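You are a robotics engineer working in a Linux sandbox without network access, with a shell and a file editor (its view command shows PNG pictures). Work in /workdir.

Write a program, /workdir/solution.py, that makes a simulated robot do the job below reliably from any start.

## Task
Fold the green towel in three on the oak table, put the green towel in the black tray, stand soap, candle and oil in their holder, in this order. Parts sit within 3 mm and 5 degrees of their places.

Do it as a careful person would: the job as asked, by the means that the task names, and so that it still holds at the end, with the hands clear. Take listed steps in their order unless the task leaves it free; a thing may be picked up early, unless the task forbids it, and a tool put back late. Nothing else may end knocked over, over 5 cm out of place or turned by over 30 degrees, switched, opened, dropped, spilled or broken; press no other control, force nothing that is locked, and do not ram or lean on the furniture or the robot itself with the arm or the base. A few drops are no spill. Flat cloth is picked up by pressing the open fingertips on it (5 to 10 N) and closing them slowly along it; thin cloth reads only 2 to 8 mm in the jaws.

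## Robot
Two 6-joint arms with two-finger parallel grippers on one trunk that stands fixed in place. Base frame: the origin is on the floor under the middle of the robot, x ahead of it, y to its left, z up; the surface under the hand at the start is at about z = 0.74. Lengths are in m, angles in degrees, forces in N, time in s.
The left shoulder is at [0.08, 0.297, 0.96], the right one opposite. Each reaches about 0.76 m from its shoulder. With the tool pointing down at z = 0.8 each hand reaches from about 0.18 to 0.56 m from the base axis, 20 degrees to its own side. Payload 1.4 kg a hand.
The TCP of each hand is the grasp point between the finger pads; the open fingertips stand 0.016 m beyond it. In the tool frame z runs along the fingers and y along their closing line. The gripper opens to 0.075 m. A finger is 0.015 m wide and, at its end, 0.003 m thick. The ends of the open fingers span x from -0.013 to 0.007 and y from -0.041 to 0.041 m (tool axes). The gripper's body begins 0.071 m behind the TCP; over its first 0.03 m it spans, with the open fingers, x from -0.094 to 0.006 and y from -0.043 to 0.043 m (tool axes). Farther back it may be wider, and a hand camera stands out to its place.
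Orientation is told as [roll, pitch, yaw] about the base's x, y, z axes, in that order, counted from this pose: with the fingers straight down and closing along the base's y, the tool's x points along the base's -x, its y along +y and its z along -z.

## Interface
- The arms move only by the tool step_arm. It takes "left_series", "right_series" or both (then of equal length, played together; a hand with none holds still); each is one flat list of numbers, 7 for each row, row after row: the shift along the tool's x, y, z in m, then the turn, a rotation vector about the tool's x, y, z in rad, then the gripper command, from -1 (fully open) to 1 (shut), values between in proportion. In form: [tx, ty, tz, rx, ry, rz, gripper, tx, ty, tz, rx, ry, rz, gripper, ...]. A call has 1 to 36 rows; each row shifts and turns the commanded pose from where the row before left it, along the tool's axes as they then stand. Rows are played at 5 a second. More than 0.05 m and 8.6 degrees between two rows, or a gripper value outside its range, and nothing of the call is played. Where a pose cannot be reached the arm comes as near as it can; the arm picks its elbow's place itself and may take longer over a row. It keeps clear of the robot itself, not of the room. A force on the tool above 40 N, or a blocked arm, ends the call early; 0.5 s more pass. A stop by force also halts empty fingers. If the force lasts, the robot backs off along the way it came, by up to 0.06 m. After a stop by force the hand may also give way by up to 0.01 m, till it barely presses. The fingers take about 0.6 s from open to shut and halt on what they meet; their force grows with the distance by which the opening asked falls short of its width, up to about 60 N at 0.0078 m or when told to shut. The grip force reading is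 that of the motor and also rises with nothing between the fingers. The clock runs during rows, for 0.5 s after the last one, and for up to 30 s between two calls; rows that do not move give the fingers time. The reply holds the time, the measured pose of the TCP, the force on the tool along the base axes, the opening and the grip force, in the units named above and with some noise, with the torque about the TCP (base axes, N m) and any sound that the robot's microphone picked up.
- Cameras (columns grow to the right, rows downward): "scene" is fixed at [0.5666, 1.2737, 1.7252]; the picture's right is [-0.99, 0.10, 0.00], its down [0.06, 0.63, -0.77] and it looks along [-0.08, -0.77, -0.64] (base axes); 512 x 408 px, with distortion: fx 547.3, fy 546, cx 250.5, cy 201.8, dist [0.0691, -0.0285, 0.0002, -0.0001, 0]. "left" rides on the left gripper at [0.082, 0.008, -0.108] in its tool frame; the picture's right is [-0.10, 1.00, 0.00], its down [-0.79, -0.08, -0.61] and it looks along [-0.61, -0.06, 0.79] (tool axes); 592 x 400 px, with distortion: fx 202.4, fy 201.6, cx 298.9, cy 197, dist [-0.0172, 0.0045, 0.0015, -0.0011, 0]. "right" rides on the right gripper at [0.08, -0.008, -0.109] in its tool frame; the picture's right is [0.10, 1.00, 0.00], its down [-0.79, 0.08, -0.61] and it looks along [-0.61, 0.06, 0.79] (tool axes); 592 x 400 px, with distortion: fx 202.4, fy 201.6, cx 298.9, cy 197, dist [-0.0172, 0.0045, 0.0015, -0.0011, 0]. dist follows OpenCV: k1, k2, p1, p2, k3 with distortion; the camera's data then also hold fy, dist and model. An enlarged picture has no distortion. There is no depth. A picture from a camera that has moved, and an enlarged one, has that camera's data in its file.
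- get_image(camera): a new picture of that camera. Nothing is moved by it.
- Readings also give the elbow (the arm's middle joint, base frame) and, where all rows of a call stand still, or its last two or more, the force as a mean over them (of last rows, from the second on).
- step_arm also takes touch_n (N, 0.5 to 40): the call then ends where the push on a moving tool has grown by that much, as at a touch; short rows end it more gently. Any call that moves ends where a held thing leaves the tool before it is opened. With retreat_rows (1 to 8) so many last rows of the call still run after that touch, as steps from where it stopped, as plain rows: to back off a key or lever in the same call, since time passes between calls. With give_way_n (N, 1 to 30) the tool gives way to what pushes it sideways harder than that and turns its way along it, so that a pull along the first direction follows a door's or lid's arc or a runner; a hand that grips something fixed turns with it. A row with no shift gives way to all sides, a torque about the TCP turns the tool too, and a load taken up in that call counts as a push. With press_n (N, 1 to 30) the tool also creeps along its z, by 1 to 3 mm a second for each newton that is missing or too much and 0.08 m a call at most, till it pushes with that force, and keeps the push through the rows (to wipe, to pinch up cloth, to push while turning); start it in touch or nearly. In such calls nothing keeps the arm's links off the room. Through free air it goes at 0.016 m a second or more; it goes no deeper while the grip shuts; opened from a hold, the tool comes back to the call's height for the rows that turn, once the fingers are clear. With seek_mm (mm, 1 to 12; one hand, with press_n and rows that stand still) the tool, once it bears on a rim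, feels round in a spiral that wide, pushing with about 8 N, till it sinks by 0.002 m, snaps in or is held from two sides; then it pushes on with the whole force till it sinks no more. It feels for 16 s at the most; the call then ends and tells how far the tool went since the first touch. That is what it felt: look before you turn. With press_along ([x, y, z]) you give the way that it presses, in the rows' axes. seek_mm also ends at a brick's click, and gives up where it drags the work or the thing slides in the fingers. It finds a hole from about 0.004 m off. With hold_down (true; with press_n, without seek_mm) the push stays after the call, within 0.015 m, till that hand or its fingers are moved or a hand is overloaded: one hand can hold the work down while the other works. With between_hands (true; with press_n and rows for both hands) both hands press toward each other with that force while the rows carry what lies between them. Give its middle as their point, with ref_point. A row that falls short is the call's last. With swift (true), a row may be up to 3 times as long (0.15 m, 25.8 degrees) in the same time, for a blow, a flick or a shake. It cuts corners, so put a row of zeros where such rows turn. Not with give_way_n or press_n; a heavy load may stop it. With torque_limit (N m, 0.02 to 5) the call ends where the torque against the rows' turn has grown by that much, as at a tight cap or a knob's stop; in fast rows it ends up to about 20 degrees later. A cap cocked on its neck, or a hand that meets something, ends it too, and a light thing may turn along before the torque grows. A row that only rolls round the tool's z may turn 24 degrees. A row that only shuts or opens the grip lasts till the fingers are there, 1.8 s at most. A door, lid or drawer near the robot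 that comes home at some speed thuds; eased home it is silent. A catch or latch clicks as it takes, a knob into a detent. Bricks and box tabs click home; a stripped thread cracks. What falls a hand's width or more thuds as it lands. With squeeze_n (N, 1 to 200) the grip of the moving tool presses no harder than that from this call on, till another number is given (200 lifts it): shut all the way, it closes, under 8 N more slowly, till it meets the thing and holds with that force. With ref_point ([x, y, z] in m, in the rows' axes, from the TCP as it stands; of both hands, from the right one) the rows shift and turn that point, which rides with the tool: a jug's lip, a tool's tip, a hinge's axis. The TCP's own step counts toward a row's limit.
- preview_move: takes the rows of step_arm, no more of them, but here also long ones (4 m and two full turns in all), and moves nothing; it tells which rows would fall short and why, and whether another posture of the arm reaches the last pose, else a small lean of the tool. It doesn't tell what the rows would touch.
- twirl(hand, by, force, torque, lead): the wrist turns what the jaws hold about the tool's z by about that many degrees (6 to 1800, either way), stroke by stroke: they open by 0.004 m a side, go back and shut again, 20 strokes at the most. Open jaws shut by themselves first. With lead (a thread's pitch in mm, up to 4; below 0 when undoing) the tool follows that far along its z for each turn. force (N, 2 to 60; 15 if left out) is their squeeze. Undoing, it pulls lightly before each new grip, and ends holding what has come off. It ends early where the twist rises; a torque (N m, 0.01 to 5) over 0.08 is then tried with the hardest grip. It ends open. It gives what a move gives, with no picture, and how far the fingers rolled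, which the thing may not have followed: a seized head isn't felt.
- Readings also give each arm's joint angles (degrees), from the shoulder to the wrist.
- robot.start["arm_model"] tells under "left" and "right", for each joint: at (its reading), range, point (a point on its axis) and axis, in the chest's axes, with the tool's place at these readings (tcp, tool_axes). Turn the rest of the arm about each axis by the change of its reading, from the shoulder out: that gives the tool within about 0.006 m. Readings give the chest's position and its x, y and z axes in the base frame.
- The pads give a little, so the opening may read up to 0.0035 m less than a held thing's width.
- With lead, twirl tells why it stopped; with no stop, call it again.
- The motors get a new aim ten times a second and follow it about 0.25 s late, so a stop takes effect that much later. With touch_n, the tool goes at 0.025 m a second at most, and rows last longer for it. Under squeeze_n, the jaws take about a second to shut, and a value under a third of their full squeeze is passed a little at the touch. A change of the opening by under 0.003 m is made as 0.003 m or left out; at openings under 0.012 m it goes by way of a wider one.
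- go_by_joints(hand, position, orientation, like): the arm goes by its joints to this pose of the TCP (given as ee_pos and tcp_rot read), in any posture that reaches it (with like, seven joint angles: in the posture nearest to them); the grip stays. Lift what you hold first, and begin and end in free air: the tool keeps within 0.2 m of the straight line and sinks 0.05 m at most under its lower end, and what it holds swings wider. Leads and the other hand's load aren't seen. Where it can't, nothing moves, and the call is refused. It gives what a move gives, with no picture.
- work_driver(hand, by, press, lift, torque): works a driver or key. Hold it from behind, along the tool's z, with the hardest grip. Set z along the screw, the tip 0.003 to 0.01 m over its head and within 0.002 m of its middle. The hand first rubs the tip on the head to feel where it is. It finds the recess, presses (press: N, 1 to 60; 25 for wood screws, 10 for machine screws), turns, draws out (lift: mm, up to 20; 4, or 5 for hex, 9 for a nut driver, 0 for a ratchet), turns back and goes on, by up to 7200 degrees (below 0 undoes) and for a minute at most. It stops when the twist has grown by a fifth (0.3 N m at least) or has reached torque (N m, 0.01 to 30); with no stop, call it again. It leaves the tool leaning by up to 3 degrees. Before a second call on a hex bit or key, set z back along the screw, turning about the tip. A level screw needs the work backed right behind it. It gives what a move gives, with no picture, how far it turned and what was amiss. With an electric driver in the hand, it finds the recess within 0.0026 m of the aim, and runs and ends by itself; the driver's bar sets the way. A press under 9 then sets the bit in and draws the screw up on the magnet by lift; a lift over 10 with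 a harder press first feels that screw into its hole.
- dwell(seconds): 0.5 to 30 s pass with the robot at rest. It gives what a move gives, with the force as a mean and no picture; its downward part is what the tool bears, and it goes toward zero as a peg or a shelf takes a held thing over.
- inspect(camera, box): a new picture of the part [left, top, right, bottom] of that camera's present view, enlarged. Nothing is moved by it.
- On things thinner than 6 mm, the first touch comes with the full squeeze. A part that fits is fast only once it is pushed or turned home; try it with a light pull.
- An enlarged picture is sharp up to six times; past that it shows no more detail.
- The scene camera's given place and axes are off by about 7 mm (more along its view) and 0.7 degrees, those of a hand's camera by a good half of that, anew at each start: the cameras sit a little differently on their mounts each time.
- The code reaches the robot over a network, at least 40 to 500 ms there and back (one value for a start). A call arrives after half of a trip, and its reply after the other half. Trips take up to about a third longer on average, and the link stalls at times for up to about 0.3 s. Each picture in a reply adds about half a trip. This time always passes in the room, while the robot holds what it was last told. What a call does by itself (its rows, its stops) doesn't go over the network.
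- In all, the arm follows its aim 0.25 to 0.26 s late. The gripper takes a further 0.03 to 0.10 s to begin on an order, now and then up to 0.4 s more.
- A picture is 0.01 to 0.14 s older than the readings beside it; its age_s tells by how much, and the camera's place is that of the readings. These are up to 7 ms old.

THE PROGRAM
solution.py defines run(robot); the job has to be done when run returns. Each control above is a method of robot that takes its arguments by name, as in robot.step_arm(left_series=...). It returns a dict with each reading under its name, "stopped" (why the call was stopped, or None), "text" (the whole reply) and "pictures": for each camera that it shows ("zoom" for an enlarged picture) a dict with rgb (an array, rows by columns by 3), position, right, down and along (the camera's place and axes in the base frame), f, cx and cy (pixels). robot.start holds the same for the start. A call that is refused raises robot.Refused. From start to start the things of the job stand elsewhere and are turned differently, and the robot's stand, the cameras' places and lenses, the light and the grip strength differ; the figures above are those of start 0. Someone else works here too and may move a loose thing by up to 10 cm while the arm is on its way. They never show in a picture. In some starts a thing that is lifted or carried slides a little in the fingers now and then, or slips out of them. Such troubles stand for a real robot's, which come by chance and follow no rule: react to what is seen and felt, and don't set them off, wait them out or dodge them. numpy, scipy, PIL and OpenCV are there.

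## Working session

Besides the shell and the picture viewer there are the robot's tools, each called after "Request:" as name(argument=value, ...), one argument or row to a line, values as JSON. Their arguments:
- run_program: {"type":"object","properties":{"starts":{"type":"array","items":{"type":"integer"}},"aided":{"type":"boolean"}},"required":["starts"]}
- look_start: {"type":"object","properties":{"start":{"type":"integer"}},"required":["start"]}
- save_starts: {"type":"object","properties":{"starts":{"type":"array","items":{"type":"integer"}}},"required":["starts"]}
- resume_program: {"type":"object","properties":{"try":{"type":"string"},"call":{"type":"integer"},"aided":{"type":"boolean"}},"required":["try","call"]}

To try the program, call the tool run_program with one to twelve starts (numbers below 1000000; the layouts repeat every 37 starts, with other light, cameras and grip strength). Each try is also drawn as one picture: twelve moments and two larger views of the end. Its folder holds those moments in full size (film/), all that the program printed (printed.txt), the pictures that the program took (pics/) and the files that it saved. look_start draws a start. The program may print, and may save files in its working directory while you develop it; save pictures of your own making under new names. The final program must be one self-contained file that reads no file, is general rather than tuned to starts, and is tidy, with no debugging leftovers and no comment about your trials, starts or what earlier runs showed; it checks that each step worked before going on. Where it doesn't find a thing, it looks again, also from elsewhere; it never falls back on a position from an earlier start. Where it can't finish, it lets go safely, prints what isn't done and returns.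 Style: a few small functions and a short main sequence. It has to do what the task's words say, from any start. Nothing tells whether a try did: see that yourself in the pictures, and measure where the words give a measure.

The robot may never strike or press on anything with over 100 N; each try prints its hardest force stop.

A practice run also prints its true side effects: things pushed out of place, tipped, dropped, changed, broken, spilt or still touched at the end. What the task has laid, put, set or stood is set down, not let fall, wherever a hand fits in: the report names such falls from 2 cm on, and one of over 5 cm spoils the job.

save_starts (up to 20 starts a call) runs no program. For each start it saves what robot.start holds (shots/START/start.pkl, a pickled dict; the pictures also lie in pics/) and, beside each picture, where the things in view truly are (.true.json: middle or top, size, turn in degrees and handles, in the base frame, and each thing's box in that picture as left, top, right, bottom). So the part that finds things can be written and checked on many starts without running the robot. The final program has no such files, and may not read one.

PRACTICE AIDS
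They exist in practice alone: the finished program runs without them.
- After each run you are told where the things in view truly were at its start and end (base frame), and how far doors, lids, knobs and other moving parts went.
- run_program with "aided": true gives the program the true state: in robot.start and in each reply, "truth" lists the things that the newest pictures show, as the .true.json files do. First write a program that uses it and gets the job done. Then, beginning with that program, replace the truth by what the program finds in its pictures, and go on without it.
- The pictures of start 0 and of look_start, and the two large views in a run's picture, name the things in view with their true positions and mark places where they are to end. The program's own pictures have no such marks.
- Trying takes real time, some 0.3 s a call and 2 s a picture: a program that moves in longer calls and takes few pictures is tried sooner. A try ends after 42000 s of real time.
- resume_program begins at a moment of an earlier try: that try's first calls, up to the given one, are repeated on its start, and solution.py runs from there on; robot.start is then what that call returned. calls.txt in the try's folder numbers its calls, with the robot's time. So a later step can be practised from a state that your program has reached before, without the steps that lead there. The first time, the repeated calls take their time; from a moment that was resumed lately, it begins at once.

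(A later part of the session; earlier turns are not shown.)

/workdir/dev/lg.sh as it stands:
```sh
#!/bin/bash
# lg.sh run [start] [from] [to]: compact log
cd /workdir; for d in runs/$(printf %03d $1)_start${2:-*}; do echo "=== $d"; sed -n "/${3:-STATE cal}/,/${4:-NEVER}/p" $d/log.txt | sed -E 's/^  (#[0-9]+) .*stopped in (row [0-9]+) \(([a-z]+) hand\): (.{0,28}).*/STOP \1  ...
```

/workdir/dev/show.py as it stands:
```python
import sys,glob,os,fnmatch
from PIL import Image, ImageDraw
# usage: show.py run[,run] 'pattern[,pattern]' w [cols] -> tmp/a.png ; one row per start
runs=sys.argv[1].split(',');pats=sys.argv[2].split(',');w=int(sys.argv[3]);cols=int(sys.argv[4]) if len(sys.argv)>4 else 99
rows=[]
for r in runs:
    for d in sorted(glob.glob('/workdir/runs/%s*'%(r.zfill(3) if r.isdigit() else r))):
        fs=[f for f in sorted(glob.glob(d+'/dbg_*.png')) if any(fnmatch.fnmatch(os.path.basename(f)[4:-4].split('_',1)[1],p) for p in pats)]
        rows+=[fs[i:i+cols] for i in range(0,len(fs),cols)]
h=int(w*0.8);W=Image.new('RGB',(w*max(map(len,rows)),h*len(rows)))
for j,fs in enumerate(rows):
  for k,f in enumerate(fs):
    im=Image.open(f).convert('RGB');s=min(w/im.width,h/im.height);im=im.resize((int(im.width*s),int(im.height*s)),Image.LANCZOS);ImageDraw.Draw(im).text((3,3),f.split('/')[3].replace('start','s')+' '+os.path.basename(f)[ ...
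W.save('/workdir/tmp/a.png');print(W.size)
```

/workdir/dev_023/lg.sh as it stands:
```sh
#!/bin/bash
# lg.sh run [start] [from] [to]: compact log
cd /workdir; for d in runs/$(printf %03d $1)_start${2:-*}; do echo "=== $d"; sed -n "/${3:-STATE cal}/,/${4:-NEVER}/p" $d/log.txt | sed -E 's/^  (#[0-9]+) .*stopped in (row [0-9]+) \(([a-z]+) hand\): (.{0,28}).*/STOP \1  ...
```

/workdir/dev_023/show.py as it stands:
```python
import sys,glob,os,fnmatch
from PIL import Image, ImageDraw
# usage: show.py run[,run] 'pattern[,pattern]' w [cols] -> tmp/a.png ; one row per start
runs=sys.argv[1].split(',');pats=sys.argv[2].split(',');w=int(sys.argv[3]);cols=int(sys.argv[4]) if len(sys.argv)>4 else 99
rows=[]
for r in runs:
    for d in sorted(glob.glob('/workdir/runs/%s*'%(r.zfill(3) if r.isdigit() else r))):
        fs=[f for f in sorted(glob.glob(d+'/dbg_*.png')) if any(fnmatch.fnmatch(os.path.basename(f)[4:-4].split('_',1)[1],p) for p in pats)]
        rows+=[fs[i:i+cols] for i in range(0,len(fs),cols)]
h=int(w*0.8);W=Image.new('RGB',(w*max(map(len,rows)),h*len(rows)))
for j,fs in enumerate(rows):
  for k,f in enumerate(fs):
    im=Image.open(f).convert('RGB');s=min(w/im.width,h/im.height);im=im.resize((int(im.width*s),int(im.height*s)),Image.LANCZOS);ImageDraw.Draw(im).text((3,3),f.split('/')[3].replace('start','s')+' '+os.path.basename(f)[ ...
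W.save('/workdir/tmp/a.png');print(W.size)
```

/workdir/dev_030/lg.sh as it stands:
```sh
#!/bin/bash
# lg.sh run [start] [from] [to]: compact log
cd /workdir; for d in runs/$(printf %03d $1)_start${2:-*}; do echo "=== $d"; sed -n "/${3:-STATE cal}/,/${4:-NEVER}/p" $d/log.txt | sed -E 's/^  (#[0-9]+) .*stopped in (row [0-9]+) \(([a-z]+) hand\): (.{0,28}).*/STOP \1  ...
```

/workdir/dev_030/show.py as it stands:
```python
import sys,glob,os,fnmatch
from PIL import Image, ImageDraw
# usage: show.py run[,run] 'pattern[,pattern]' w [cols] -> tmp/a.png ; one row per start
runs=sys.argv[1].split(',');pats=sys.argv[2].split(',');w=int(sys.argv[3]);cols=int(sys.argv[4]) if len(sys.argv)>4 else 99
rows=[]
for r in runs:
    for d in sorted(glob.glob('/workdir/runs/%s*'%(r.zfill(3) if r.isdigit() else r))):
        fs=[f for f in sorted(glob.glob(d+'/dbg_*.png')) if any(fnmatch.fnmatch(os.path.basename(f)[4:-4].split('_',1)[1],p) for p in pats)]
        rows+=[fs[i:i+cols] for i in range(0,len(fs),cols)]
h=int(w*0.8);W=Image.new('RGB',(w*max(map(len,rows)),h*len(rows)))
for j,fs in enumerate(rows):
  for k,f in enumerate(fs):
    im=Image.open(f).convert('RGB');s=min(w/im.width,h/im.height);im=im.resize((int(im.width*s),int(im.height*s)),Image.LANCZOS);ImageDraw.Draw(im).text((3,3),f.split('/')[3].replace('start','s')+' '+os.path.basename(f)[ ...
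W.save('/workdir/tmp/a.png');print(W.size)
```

Request:
run_program(
  starts=[3,10,12,15,16,24,26,28,29,30,36],
  aided=true,
)

```text
start 3: the program ran to its end; ended at 139 s after 84 calls; force stops 0; side effects: guest towel is still touched; picture: runs/033_start3/film.png
truly, at the start (base frame, m): green towel middle [0.495, 0.007, 0.765], its own corners [[0.396, 0.096, 0.749], [0.494, 0.068, 0.743], [0.59, -0.105, 0.757], [0.513, 0.061, 0.745]], 22% lying open; oak table top [0.585, -0.03, 0.74], turned 90.0 degrees; guest tray top [0.56, -0.461, 0.745], turned -98.0 degrees; stone holder middle [0.607, 0.215, 0.755], turned 162.0 degrees; guest soap middle [0.36, 0.471, 0.77], turned -100.0 degrees; votive candle middle [0.47, 0.422, 0.767], turned 140.0 degrees; bath oil middle [0.326, 0.18, 0.782], turned 167.0 degrees
truly, at the end (base frame, m): green towel middle [0.653, -0.084, 1.036], its own corners [[0.566, 0.021, 1.14], [0.636, -0.203, 1.172], [0.692, -0.156, 0.77], [0.582, -0.011, 0.859]], 16% lying open; oak table top [0.585, -0.03, 0.74], turned 90.0 degrees; guest tray top [0.56, -0.461, 0.745], turned -98.0 degrees; stone holder middle [0.607, 0.215, 0.755], turned 162.0 degrees; guest soap middle [0.36, 0.471, 0.77], turned -100.0 degrees; votive candle middle [0.47, 0.422, 0.767], turned 140.0 degrees; bath oil middle [0.326, 0.18, 0.782], turned 167.0 degrees

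start 10: the program ran to its end; ended at 195 s after 103 calls; force stops 0; side effects: guest towel is still touched; picture: runs/033_start10/film.png
truly, at the start (base frame, m): green towel middle [0.401, -0.114, 0.768], its own corners [[0.36, 0.003, 0.743], [0.426, -0.079, 0.743], [0.443, -0.258, 0.744], [0.422, -0.063, 0.743]], 20% lying open; oak table top [0.535, -0.08, 0.74], turned 90.0 degrees; guest tray top [0.49, -0.521, 0.745], turned -82.0 degrees; stone holder middle [0.521, 0.131, 0.755], turned 88.0 degrees; guest soap middle [0.563, 0.296, 0.77], turned -6.0 degrees; votive candle middle [0.375, 0.419, 0.767], turned -61.0 degrees; bath oil middle [0.279, 0.32, 0.782], turned -113.0 degrees
truly, at the end (base frame, m): green towel middle [0.634, -0.099, 1.066], its own corners [[0.615, -0.059, 1.152], [0.643, -0.262, 1.189], [0.612, -0.155, 0.829], [0.605, -0.06, 0.835]], 13% lying open; oak table top [0.535, -0.08, 0.74], turned 90.0 degrees; guest tray top [0.49, -0.521, 0.745], turned -82.0 degrees; stone holder middle [0.521, 0.131, 0.755], turned 88.0 degrees; guest soap middle [0.563, 0.296, 0.77], turned -6.0 degrees; votive candle middle [0.375, 0.419, 0.767], turned -61.0 degrees; bath oil middle [0.279, 0.32, 0.782], turned -113.0 degrees

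start 12: the program ran to its end; ended at 138 s after 73 calls; force stops 0; side effects: guest towel is still touched; picture: runs/033_start12/film.png
truly, at the start (base frame, m): green towel middle [0.524, -0.047, 0.769], its own corners [[0.459, 0.063, 0.743], [0.543, -0.007, 0.743], [0.587, -0.179, 0.743], [0.603, -0.001, 0.744]], 19% lying open; oak table top [0.535, -0.08, 0.74], turned 90.0 degrees; guest tray top [0.466, -0.406, 0.745], turned -83.0 degrees; stone holder middle [0.476, 0.332, 0.755], turned -138.0 degrees; guest soap middle [0.291, 0.345, 0.77], turned 80.0 degrees; votive candle middle [0.333, 0.243, 0.767], turned -171.0 degrees; bath oil middle [0.349, 0.348, 0.782], turned 150.0 degrees
truly, at the end (base frame, m): green towel middle [0.519, -0.154, 0.749], its own corners [[0.316, -0.025, 0.771], [0.549, 0.112, 0.768], [0.74, -0.328, 0.746], [0.485, -0.418, 0.748]], 87% lying open; oak table top [0.535, -0.08, 0.74], turned 90.0 degrees; guest tray top [0.466, -0.406, 0.745], turned -83.0 degrees; stone holder middle [0.476, 0.332, 0.755], turned -138.0 degrees; guest soap middle [0.291, 0.345, 0.77], turned 80.0 degrees; votive candle middle [0.333, 0.243, 0.767], turned -171.0 degrees; bath oil middle [0.349, 0.348, 0.782], turned 150.0 degrees; black tray middle [0.466, -0.406, 0.751], turned -83.0 degrees

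start 15: the program ran to its end; ended at 201 s after 113 calls; force stops 0; side effects: guest towel is still touched; picture: runs/033_start15/film.png
truly, at the start (base frame, m): green towel middle [0.486, 0.015, 0.765], its own corners [[0.394, 0.092, 0.747], [0.473, 0.072, 0.743], [0.604, -0.083, 0.746], [0.472, 0.066, 0.748]], 20% lying open; oak table top [0.585, -0.03, 0.74], turned 90.0 degrees; guest tray top [0.518, -0.371, 0.745], turned -89.0 degrees; stone holder middle [0.476, 0.241, 0.755], turned -175.0 degrees; guest soap middle [0.312, 0.435, 0.77], turned 80.0 degrees; votive candle middle [0.431, 0.357, 0.767], turned 164.0 degrees; bath oil middle [0.523, 0.363, 0.782], turned -167.0 degrees
truly, at the end (base frame, m): green towel middle [0.674, 0.005, 1.039], its own corners [[0.673, 0.094, 1.138], [0.663, -0.179, 1.183], [0.694, -0.076, 0.776], [0.625, 0.119, 0.839]], 15% lying open; oak table top [0.585, -0.03, 0.74], turned 90.0 degrees; guest tray top [0.518, -0.371, 0.745], turned -89.0 degrees; stone holder middle [0.476, 0.241, 0.755], turned -175.0 degrees; guest soap middle [0.312, 0.435, 0.77], turned 80.0 degrees; votive candle middle [0.431, 0.357, 0.767], turned 164.0 degrees; bath oil middle [0.523, 0.363, 0.782], turned -167.0 degrees

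start 16: the program ran to its end; ended at 161 s after 79 calls; force stops 0; side effects: guest towel is still touched; picture: runs/033_start16/film.png
truly, at the start (base frame, m): green towel middle [0.402, -0.013, 0.768], its own corners [[0.291, 0.049, 0.747], [0.392, 0.048, 0.742], [0.529, -0.086, 0.743], [0.395, 0.051, 0.764]], 18% lying open; guest tray top [0.415, -0.427, 0.745], turned -93.0 degrees; stone holder middle [0.621, 0.27, 0.755], turned 11.0 degrees; guest soap middle [0.254, 0.446, 0.77], turned -29.0 degrees; votive candle middle [0.433, 0.455, 0.767], turned -173.0 degrees; bath oil middle [0.279, 0.336, 0.782], turned -2.0 degrees
truly, at the end (base frame, m): green towel middle [0.528, -0.089, 0.753], its own corners [[0.308, 0.07, 0.743], [0.528, 0.117, 0.808], [0.607, -0.329, 0.743], [0.492, -0.156, 0.753]], 44% lying open; oak table top [0.485, -0.03, 0.74], turned 90.0 degrees; guest tray top [0.415, -0.427, 0.745], turned -93.0 degrees; stone holder middle [0.621, 0.27, 0.755], turned 11.0 degrees; guest soap middle [0.254, 0.446, 0.77], turned -29.0 degrees; votive candle middle [0.433, 0.455, 0.767], turned -173.0 degrees; bath oil middle [0.279, 0.336, 0.782], turned -2.0 degrees

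start 24: the program ran to its end; ended at 79 s after 42 calls; force stops 0; side effects: guest towel is still touched; picture: runs/033_start24/film.png
truly, at the start (base frame, m): green towel middle [0.46, 0.047, 0.766], its own corners [[0.345, 0.109, 0.748], [0.44, 0.112, 0.743], [0.586, -0.03, 0.743], [0.456, 0.113, 0.747]], 20% lying open; oak table top [0.485, 0.07, 0.74], turned 90.0 degrees; guest tray top [0.352, -0.344, 0.745], turned -95.0 degrees; stone holder middle [0.45, 0.545, 0.755], turned 66.0 degrees; guest soap middle [0.367, 0.377, 0.77], turned -162.0 degrees; votive candle middle [0.289, 0.521, 0.767], turned 123.0 degrees; bath oil middle [0.2, 0.476, 0.782], turned 176.0 degrees; black tray middle [0.352, -0.344, 0.751], turned -95.0 degrees
truly, at the end (base frame, m): green towel middle [0.579, -0.153, 0.754], its own corners [[0.483, 0.11, 0.743], [0.502, 0.0, 0.742], [0.625, -0.403, 0.795], [0.459, -0.34, 0.748]], 60% lying open; oak table top [0.485, 0.07, 0.74], turned 90.0 degrees; guest tray top [0.352, -0.344, 0.745], turned -95.0 degrees; stone holder middle [0.45, 0.545, 0.755], turned 66.0 degrees; guest soap middle [0.367, 0.377, 0.77], turned -162.0 degrees; votive candle middle [0.289, 0.521, 0.767], turned 123.0 degrees; bath oil middle [0.2, 0.476, 0.782], turned 176.0 degrees; black tray middle [0.352, -0.344, 0.751], turned -95.0 degrees

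start 26: the program ran to its end; ended at 122 s after 66 calls; force stops 0; side effects: guest towel is still touched; picture: runs/033_start26/film.png
truly, at the start (base frame, m): green towel middle [0.476, -0.023, 0.763], its own corners [[0.377, 0.067, 0.749], [0.475, 0.031, 0.744], [0.567, -0.144, 0.743], [0.505, 0.032, 0.743]], 25% lying open; oak table top [0.485, -0.03, 0.74], turned 90.0 degrees; guest tray top [0.454, -0.39, 0.745], turned -109.0 degrees; stone holder middle [0.53, 0.456, 0.755], turned 40.0 degrees; guest soap middle [0.304, 0.257, 0.77], turned 95.0 degrees; votive candle middle [0.456, 0.267, 0.767], turned 12.0 degrees; bath oil middle [0.391, 0.318, 0.782], turned 170.0 degrees; black pebble middle [0.309, 0.831, 0.748], turned -93.0 degrees
truly, at the end (base frame, m): green towel middle [0.511, -0.115, 0.749], its own corners [[0.327, 0.092, 0.743], [0.562, 0.134, 0.798], [0.637, -0.322, 0.766], [0.441, -0.384, 0.748]], 82% lying open; oak table top [0.485, -0.03, 0.74], turned 90.0 degrees; guest tray top [0.454, -0.39, 0.745], turned -109.0 degrees; stone holder middle [0.53, 0.456, 0.755], turned 40.0 degrees; guest soap middle [0.304, 0.257, 0.77], turned 95.0 degrees; votive candle middle [0.456, 0.267, 0.767], turned 12.0 degrees; bath oil middle [0.391, 0.318, 0.782], turned 170.0 degrees; black tray middle [0.454, -0.39, 0.751], turned -109.0 degrees

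start 28: the program ran to its end; ended at 113 s after 65 calls; force stops 0; side effects: guest towel is still touched; picture: runs/033_start28/film.png
truly, at the start (base frame, m): green towel middle [0.514, -0.077, 0.768], its own corners [[0.439, 0.024, 0.748], [0.53, -0.015, 0.743], [0.614, -0.188, 0.743], [0.525, -0.015, 0.761]], 18% lying open; guest tray top [0.5, -0.436, 0.745], turned -100.0 degrees; stone holder middle [0.47, 0.228, 0.755], turned 43.0 degrees; guest soap middle [0.278, 0.403, 0.77], turned -136.0 degrees; votive candle middle [0.387, 0.372, 0.767], turned -126.0 degrees; bath oil middle [0.314, 0.278, 0.782], turned 146.0 degrees; black tray middle [0.5, -0.436, 0.751], turned -100.0 degrees
truly, at the end (base frame, m): green towel middle [0.551, -0.098, 0.748], its own corners [[0.553, 0.161, 0.743], [0.332, -0.038, 0.746], [0.695, -0.349, 0.743], [0.49, -0.242, 0.743]], 58% lying open; oak table top [0.535, -0.08, 0.74], turned 90.0 degrees; guest tray top [0.5, -0.436, 0.745], turned -100.0 degrees; stone holder middle [0.47, 0.228, 0.755], turned 43.0 degrees; guest soap middle [0.278, 0.403, 0.77], turned -136.0 degrees; votive candle middle [0.387, 0.372, 0.767], turned -126.0 degrees; bath oil middle [0.314, 0.278, 0.782], turned 146.0 degrees; black tray middle [0.5, -0.436, 0.751], turned -100.0 degrees

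start 29: the program ran to its end; ended at 115 s after 65 calls; force stops 0; side effects: guest towel is still touched; picture: runs/033_start29/film.png
truly, at the start (base frame, m): green towel middle [0.433, 0.174, 0.769], its own corners [[0.34, 0.258, 0.748], [0.43, 0.236, 0.743], [0.551, 0.085, 0.743], [0.46, 0.244, 0.743]], 18% lying open; oak table top [0.485, 0.17, 0.74], turned 90.0 degrees; guest tray top [0.375, -0.187, 0.745], turned -68.0 degrees; stone holder middle [0.33, 0.415, 0.755], turned -9.0 degrees; guest soap middle [0.407, 0.639, 0.77], turned -24.0 degrees; votive candle middle [0.483, 0.529, 0.767], turned 58.0 degrees; bath oil middle [0.52, 0.645, 0.782], turned 152.0 degrees; black tray middle [0.375, -0.187, 0.751], turned -68.0 degrees
truly, at the end (base frame, m): green towel middle [0.535, 0.102, 0.753], its own corners [[0.431, 0.331, 0.743], [0.521, 0.304, 0.792], [0.577, -0.148, 0.743], [0.433, -0.046, 0.765]], 43% lying open; oak table top [0.485, 0.17, 0.74], turned 90.0 degrees; guest tray top [0.375, -0.187, 0.745], turned -68.0 degrees; stone holder middle [0.33, 0.415, 0.755], turned -9.0 degrees; guest soap middle [0.407, 0.639, 0.77], turned -24.0 degrees; votive candle middle [0.483, 0.529, 0.767], turned 58.0 degrees; bath oil middle [0.52, 0.645, 0.782], turned 152.0 degrees; black tray middle [0.375, -0.187, 0.751], turned -68.0 degrees

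start 30: the program ran to its end; ended at 148 s after 80 calls; force stops 0; side effects: guest towel is still touched; picture: runs/033_start30/film.png
truly, at the start (base frame, m): green towel middle [0.492, -0.033, 0.766], its own corners [[0.388, 0.033, 0.751], [0.486, 0.029, 0.743], [0.62, -0.109, 0.743], [0.486, 0.037, 0.743]], 18% lying open; oak table top [0.535, -0.08, 0.74], turned 90.0 degrees; guest tray top [0.413, -0.448, 0.745], turned -85.0 degrees; stone holder middle [0.613, 0.168, 0.755], turned -73.0 degrees; guest soap middle [0.315, 0.2, 0.77], turned -63.0 degrees; votive candle middle [0.312, 0.361, 0.767], turned 130.0 degrees; bath oil middle [0.517, 0.342, 0.782], turned -99.0 degrees; black pebble middle [0.359, 0.781, 0.748], turned -93.0 degrees; red pebble middle [0.445, 0.789, 0.749], turned -95.0 degrees
truly, at the end (base frame, m): green towel middle [0.64, -0.116, 1.019], its own corners [[0.607, -0.019, 1.116], [0.622, -0.207, 1.171], [0.568, -0.235, 0.812], [0.637, -0.032, 0.756]], 13% lying open; oak table top [0.535, -0.08, 0.74], turned 90.0 degrees; stone holder middle [0.613, 0.168, 0.755], turned -73.0 degrees; guest soap middle [0.315, 0.2, 0.77], turned -63.0 degrees; votive candle middle [0.312, 0.361, 0.767], turned 130.0 degrees; bath oil middle [0.517, 0.342, 0.782], turned -99.0 degrees

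start 36: the program ran to its end; ended at 191 s after 100 calls; force stops 0; side effects: guest towel is still touched; picture: runs/033_start36/film.png
truly, at the start (base frame, m): green towel middle [0.54, 0.005, 0.768], its own corners [[0.471, 0.111, 0.746], [0.547, 0.068, 0.743], [0.608, -0.124, 0.744], [0.574, 0.048, 0.743]], 19% lying open; oak table top [0.535, 0.02, 0.74], turned 90.0 degrees; guest tray top [0.506, -0.349, 0.745], turned -85.0 degrees; stone holder middle [0.546, 0.203, 0.755], turned 82.0 degrees; guest soap middle [0.393, 0.326, 0.77], turned 94.0 degrees; votive candle middle [0.452, 0.396, 0.767], turned 136.0 degrees; bath oil middle [0.634, 0.384, 0.782], turned -65.0 degrees; black pebble middle [0.359, 0.881, 0.748], turned -93.0 degrees; red pebble middle [0.445, 0.889, 0.749], turned -95.0 degrees; black tray middle [0.506, -0.349, 0.751], turned -85.0 degrees
truly, at the end (base frame, m): green towel middle [0.647, -0.055, 1.022], its own corners [[0.642, -0.173, 1.175], [0.61, 0.069, 1.148], [0.66, 0.046, 0.762], [0.729, -0.165, 0.805]], 11% lying open; oak table top [0.535, 0.02, 0.74], turned 90.0 degrees; guest tray top [0.506, -0.349, 0.745], turned -85.0 degrees; stone holder middle [0.546, 0.203, 0.755], turned 82.0 degrees; guest soap middle [0.393, 0.326, 0.77], turned 94.0 degrees; votive candle middle [0.452, 0.396, 0.767], turned 136.0 degrees; bath oil middle [0.634, 0.384, 0.782], turned -65.0 degrees
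```

```bash
cd /workdir; X='left the tool' bash dev/lg.sh 33 | sed -E 's/STRETCH \[[0-9 ]*\b([0-9]+)\]/S \1/g' | cut -c1-1000; python dev/show.py 33 'trail,flaps,open,hang' 180 6; python - <<'E'
from PIL import Image
im=Image.open('/workdir/tmp/a.png'); w,h=im.size; n=h//144; k=(n+1)//2
W=Image.new('RGB',(2*w,k*144)); W.paste(im.crop((0,0,w,k*144)),(0,0)); W.paste(im.crop((0,k*144,w,h)),(w,0)); W.save('/workdir/tmp/a.png')
E
```

```text
=== runs/033_start10
PINCH r 0 4.2 tilt 0 twist 0 r:c2@30;END .31 .33 [50 41 1];PINCH l 0 4.6 tilt 0 twist 0 l:c0@59 r:c2@34;S 503 490 l:c0@90 r:c2@33;FLAP [.081 .127 .298 .531];PINCH l 0 4.2 tilt 32 twist 0 l:c1@40 r:c2@40;S 462 445 l:c0@99 r:c2@33;PINCH r 0 3.8 tilt 16 twist 40 l:c0@72 r:c1@37;S 203 206 l:c0@62 r:c1@37;S 269 256 l:c0@88 r:c1@36;HANG [[140 94 225] [164 -9 82] [140 120 402] [131 -154 482]];NEAR .206 .25 [[310 83 3] [17 -165 3] [-23 70 4] [192 2 11]];PEG [7.6 4.6] .15 tilt [32 16] l:c0@36 r:c1@66;HANG [[270 70 97] [274 -18 91] [293 78 413] [322 -125 449]];
=== runs/033_start12
PINCH r 0 11.4 tilt 28 twist -15 r:c2@42;END .33 .34 [10 -9 -15];PINCH l 0 6.0 tilt 0 twist 15 l:c0@31 r:c2@40;S 521 519 l:c0@29 r:c2@40;FLAP [.03 .206 .425 .534];PINCH l 0 4.2 tilt 0 twist 0 l:c1@33 r:c2@39;S 441 427 l:c1@25 r:c2@38;PINCH r 0 4.2 tilt 0 twist 40 l:c1@33 r:c0@29;S 224 222 l:c1@29 r:c0@29;FAILED go a hand did not get where it was sent ['go' 'line_up' 'carry' 'move'];
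=== runs/033_start15
PINCH r 0 3.5 tilt 32 twist -60 r:c2@22;END .38 .34 [-1 -11 -29];PINCH l 0 6.9 tilt 0 twist 0 l:c0@48 r:c2@33;S 511 496 l:c0@47 r:c2@35;FLAP [.047 .102 .373 .52];PINCH l 0 .0 tilt 20 twist 0 r:c2@38;PINCH l 1 2.5 tilt 24 twist 0 l:c1@36 r:c2@38;S 497 479 l:c0@99 r:c2@35;PINCH r 0 3.9 tilt 16 twist 40 l:c0@66 r:c1@33;S 213 214 l:c0@58 r:c1@34;S 253 239 l:c0@76 r:c1@33;HANG [[66 126 122] [157 -65 53] [120 126 404] [127 -133 471]];NEAR .288 .304 [[26 126 3] [-31 -155 3] [171 119 3] [157 -57 3]];PEG [3.9 3.9] .254 tilt [8 8] l:c0@28 r:c1@35;HANG [[260 147 100] [333 -47 36] [313 123 398] [308 -150 443]];
=== runs/033_start16
PINCH r 0 4.3 tilt 0 twist -15 r:c2@21;END .29 .25 [2 -3 1];PINCH l 0 4.3 tilt 0 twist 0 l:c0@33 r:c2@15;S 532 531 l:c0@31 r:c2@16;FLAP [.032 .243 .436 .531];PINCH l 0 .0 tilt 12 twist 0 r:c2@17;PINCH l 1 .0 tilt 12 twist 0 r:c2@17;PINCH l 2 6.2 tilt 16 twist 0 l:c1@44 r:c2@17;S 425 413 l:c1@45 r:c2@15;OFF .081;OFF .08;FAILED go a hand did not get where it was sent ['go' 'take_short_edge' 'pinch_tip' 'move'];
=== runs/033_start24
PINCH r 0 4.2 tilt 32 twist -60 r:c2@14;END .32 .37 [75 52 1];PINCH l 0 4.5 tilt 0 twist 0 l:c0@84 r:c2@20;S 502 486 l:c0@109 r:c2@23;FLAP [.096 .105 .458 .512];FAILED go no second corner of the towel lies open ['go' 'take_short_edge' 'flap_tip'];
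=== runs/033_start26
PINCH r 0 4.6 tilt 4 twist -15 r:c2@31;END .29 .28 [-65 -7 -3];PINCH l 0 3.7 tilt 0 twist 0 l:c0@42 r:c2@31;S 532 519 l:c0@44 r:c2@29;FLAP [.04 .209 .412 .549];PINCH l 0 3.1 tilt 12 twist 0 l:c1@33 r:c2@27;S 425 413 l:c1@33 r:c2@30;FAILED go a hand did not get where it was sent ['go' 'take_short_edge' 'pinch_tip' 'move'];
=== runs/033_start28
PINCH r 0 4.4 tilt 28 twist 0 r:c2@37;END .36 .35 [49 51 1];PINCH l 0 4.4 tilt 12 twist 0 l:c0@77 r:c2@35;S 472 455 l:c0@111 r:c2@39;FLAP [.106 .122 .442 .499];PINCH l 0 5.5 tilt 16 twist 0 l:c1@48 r:c2@39;S 450 434 l:c0@88 r:c2@38;FAILED go no second corner of the towel lies open ['go' 'take_short_edge' 'flap_tip'];
=== runs/033_start29
PINCH r 0 4.3 tilt 40 twist -45 r:c2@30;END .34 .35 [50 44 1];PINCH l 0 5.3 tilt 0 twist 15 l:c0@55 r:c2@40;S 489 473 l:c0@59 r:c2@39;FLAP [.05 .139 .448 .515];PINCH l 0 2.9 tilt 0 twist -30 l:c1@18 r:c2@45;S 458 442 l:c1@19 r:c2@35;FAILED go a corner of the towel is out of reach ['go' 'take_short_edge' 'pinch_tip' 'aim'];
=== runs/033_start3
PINCH r 0 3.2 tilt 32 twist -45 r:c2@38;END .3 .26 [1 -6 1];PINCH l 0 .0 tilt 0 twist 0 r:c2@34;PINCH l 1 4.4 tilt 0 twist 0 l:c0@42 r:c2@34;S 523 521 l:c0@40 r:c2@34;FLAP [.04 .24 .314 .517];PINCH r 0 5.1 tilt 12 twist 40 l:c0@39 r:c1@33;S 207 205 l:c0@40 r:c1@34;S 229 219 l:c0@40 r:c1@33;HANG [[85 77 146] [179 -112 56] [117 138 493] [126 -122 474]];NEAR .275 .24 [[152 -102 3] [-21 -135 3] [298 158 3] [3 151 13]];PEG [3.7 3.9] .14 tilt [29 24] l:c0@112 r:c1@50;HANG [[247 95 120] [349 -52 29] [234 122 401] [306 -102 432]];
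=== runs/033_start30
PINCH r 0 7.7 tilt 36 twist 75 r:c2@20;END .29 .25 [0 -2 1];PINCH l 0 3.7 tilt 12 twist 0 l:c0@40 r:c2@23;S 521 511 l:c0@39 r:c2@25;FLAP [.036 .244 .359 .503];PINCH r 0 4.0 tilt 8 twist 40 l:c0@36 r:c1@36;S 216 216 l:c0@34 r:c1@36;S 242 232 l:c0@35 r:c1@34;HANG [[128 130 106] [133 -131 54] [123 144 497] [124 -132 476]];NEAR .26 .246 [[5 -136 3] [135 -137 3] [208 149 7] [-2 142 25]];PEG [5.0 6.8] .146 tilt [30 20] l:c0@105 r:c1@48;HANG [[306 81 16] [240 -126 74] [285 94 376] [299 -94 431]];
=== runs/033_start36
PINCH r 0 4.5 tilt 32 twist -30 r:c2@29;END .33 .31 [-2 -8 -15];PINCH l 0 6.2 tilt 0 twist 15 l:c0@31 r:c2@28;S 520 515 l:c0@27 r:c2@28;FLAP [.027 .141 .409 .525];PINCH l 0 4.5 tilt 16 twist 0 l:c1@30 r:c2@26;S 436 423 l:c1@32 r:c2@27;PINCH r 0 4.8 tilt 32 twist 55 l:c1@41 r:c0@49;S 185 180 l:c1@34 r:c0@49;S 204 193 l:c1@29 r:c0@59;HANG [[253 23 74] [150 -169 50] [121 115 481] [118 -113 441]];NEAR .265 .268 [[223 -24 3] [38 -150 3] [-14 122 17] [124 -155 3]];PEG [4.8 3.9] .168 tilt [22 12] l:c1@76 r:c0@43;HANG [[346 94 23] [406 -111 66] [282 120 408] [310 -122 435]];
(1080, 1584)
```

View /workdir/tmp/a.png

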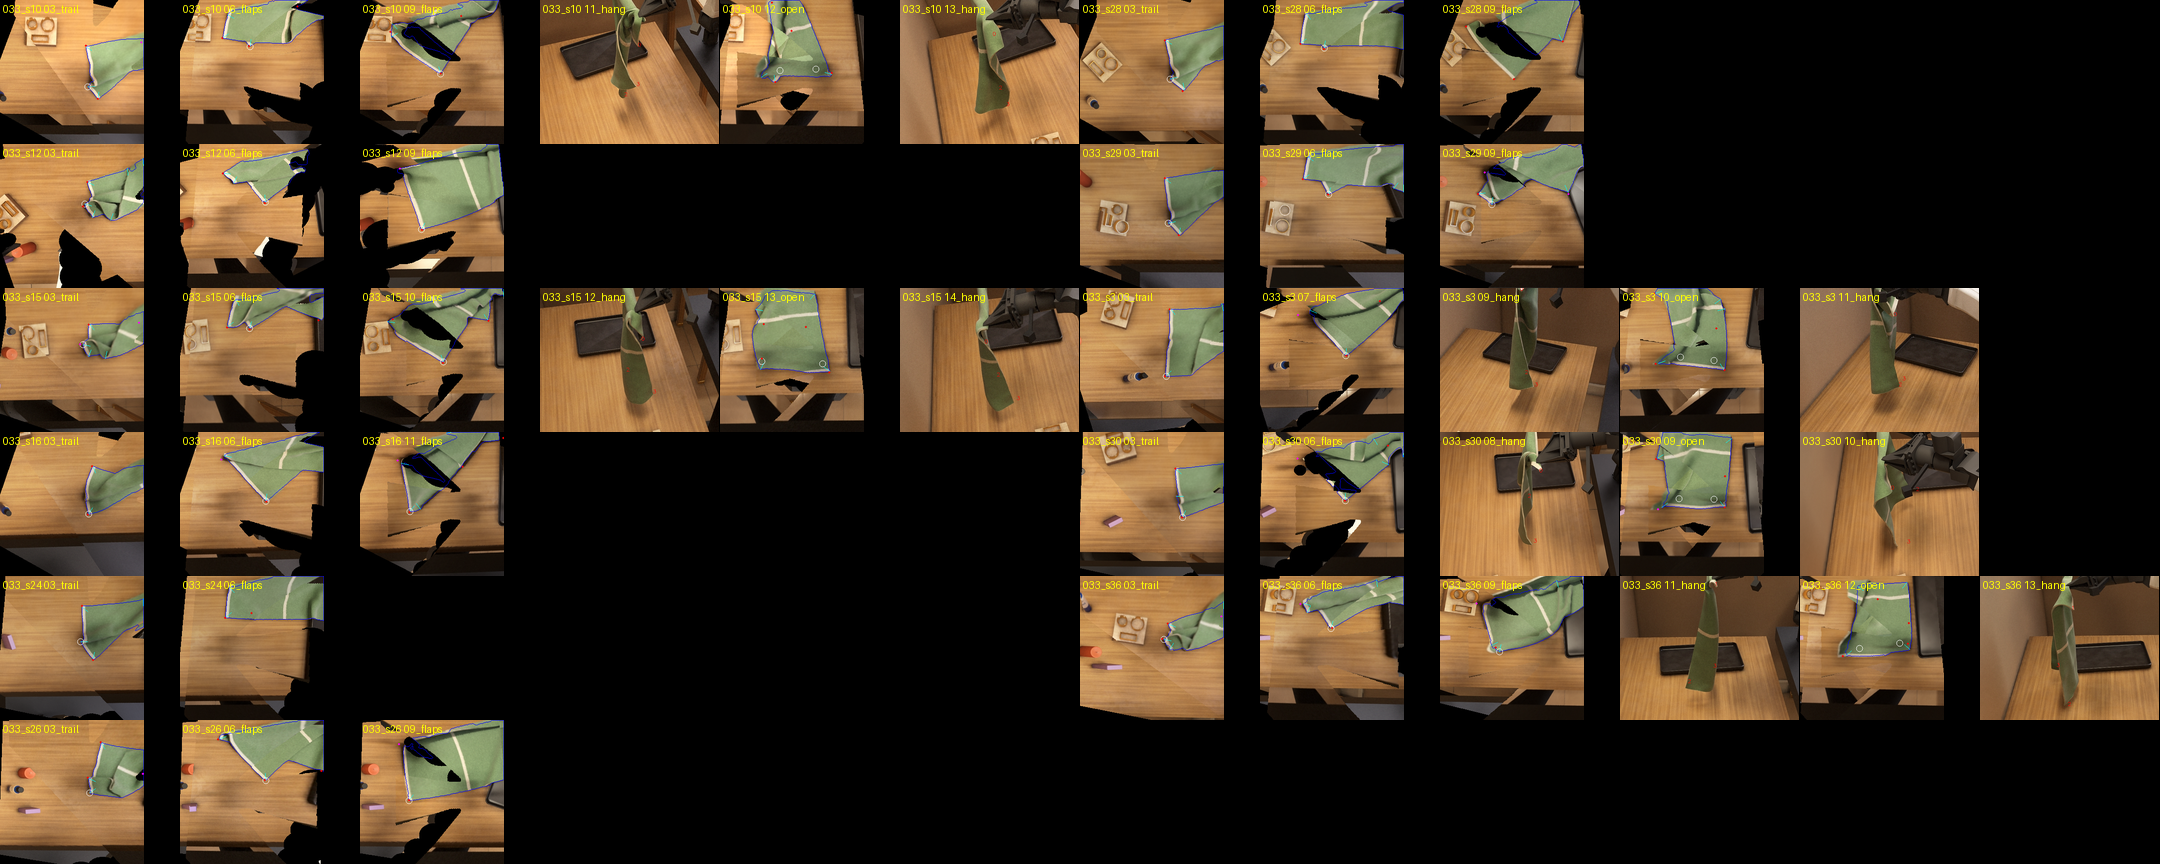

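```bash
cd /workdir && ls && ls dev && wc -l dev/*.py
```

```text
__pycache__
dev
dev_018
dev_020
dev_023
dev_030
pics
runs
shots
solution.py
start0
tmp
base.py
build.sh
calib_data.py
calib_fit.py
dbg.py
e1.py
ed.py
exp.py
hangs.py
lay.py
lg.sh
msheet.py
off.py
p0_core.py
p1_arm.py
p2_things.py
p3_calib.py
p4_cell.py
p5_towel.py
p6_lane.py
p7_fold.py
p8_items.py
p9_main.py
sheet.py
show.py
stats.py
stats2.py
t1.py
t10.py
t11.py
t12.py
t13.py
t14.py
t15.py
t16.py
t17.py
t18.py
t19.py
t2.py
t20.py
t21.py
t22.py
t23.py
t24.py
t3.py
t4.py
t5.py
t6.py
t7.py
t8.py
t9.py
undef.py
x1.py
x10.py
x11.py
x12.py
x13.py
x14.py
x15.py
x16.py
x17.py
x2.py
x3.py
x4.py
x5.py
x6.py
x7.py
x8.py
x9.py
   102 dev/base.py
    46 dev/calib_data.py
    42 dev/calib_fit.py
   172 dev/dbg.py
    36 dev/e1.py
     8 dev/ed.py
   105 dev/exp.py
    15 dev/hangs.py
    16 dev/lay.py
    15 dev/msheet.py
    36 dev/off.py
   275 dev/p0_core.py
   278 dev/p1_arm.py
   183 dev/p2_things.py
   128 dev/p3_calib.py
   120 dev/p4_cell.py
   318 dev/p5_towel.py
    37 dev/p6_lane.py
   223 dev/p7_fold.py
   240 dev/p8_items.py
    45 dev/p9_main.py
    15 dev/sheet.py
    14 dev/show.py
    29 dev/stats.py
    14 dev/stats2.py
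    13 dev/t1.py
     9 dev/t10.py
     8 dev/t11.py
    10 dev/t12.py
    13 dev/t13.py
     5 dev/t14.py
     5 dev/t15.py
    23 dev/t16.py
    21 dev/t17.py
    23 dev/t18.py
    15 dev/t19.py
    21 dev/t2.py
    40 dev/t20.py
    54 dev/t21.py
    12 dev/t22.py
    10 dev/t23.py
    24 dev/t24.py
     7 dev/t3.py
    30 dev/t4.py
    56 dev/t5.py
    46 dev/t6.py
    44 dev/t7.py
    21 dev/t8.py
    22 dev/t9.py
    11 dev/undef.py
    19 dev/x1.py
    35 dev/x10.py
    63 dev/x11.py
     5 dev/x12.py
    12 dev/x13.py
    18 dev/x14.py
     4 dev/x15.py
    55 dev/x16.py
    11 dev/x17.py
    57 dev/x2.py
    70 dev/x3.py
    77 dev/x4.py
    14 dev/x5.py
    45 dev/x6.py
    27 dev/x7.py
     9 dev/x8.py
    14 dev/x9.py
  3590 total
```

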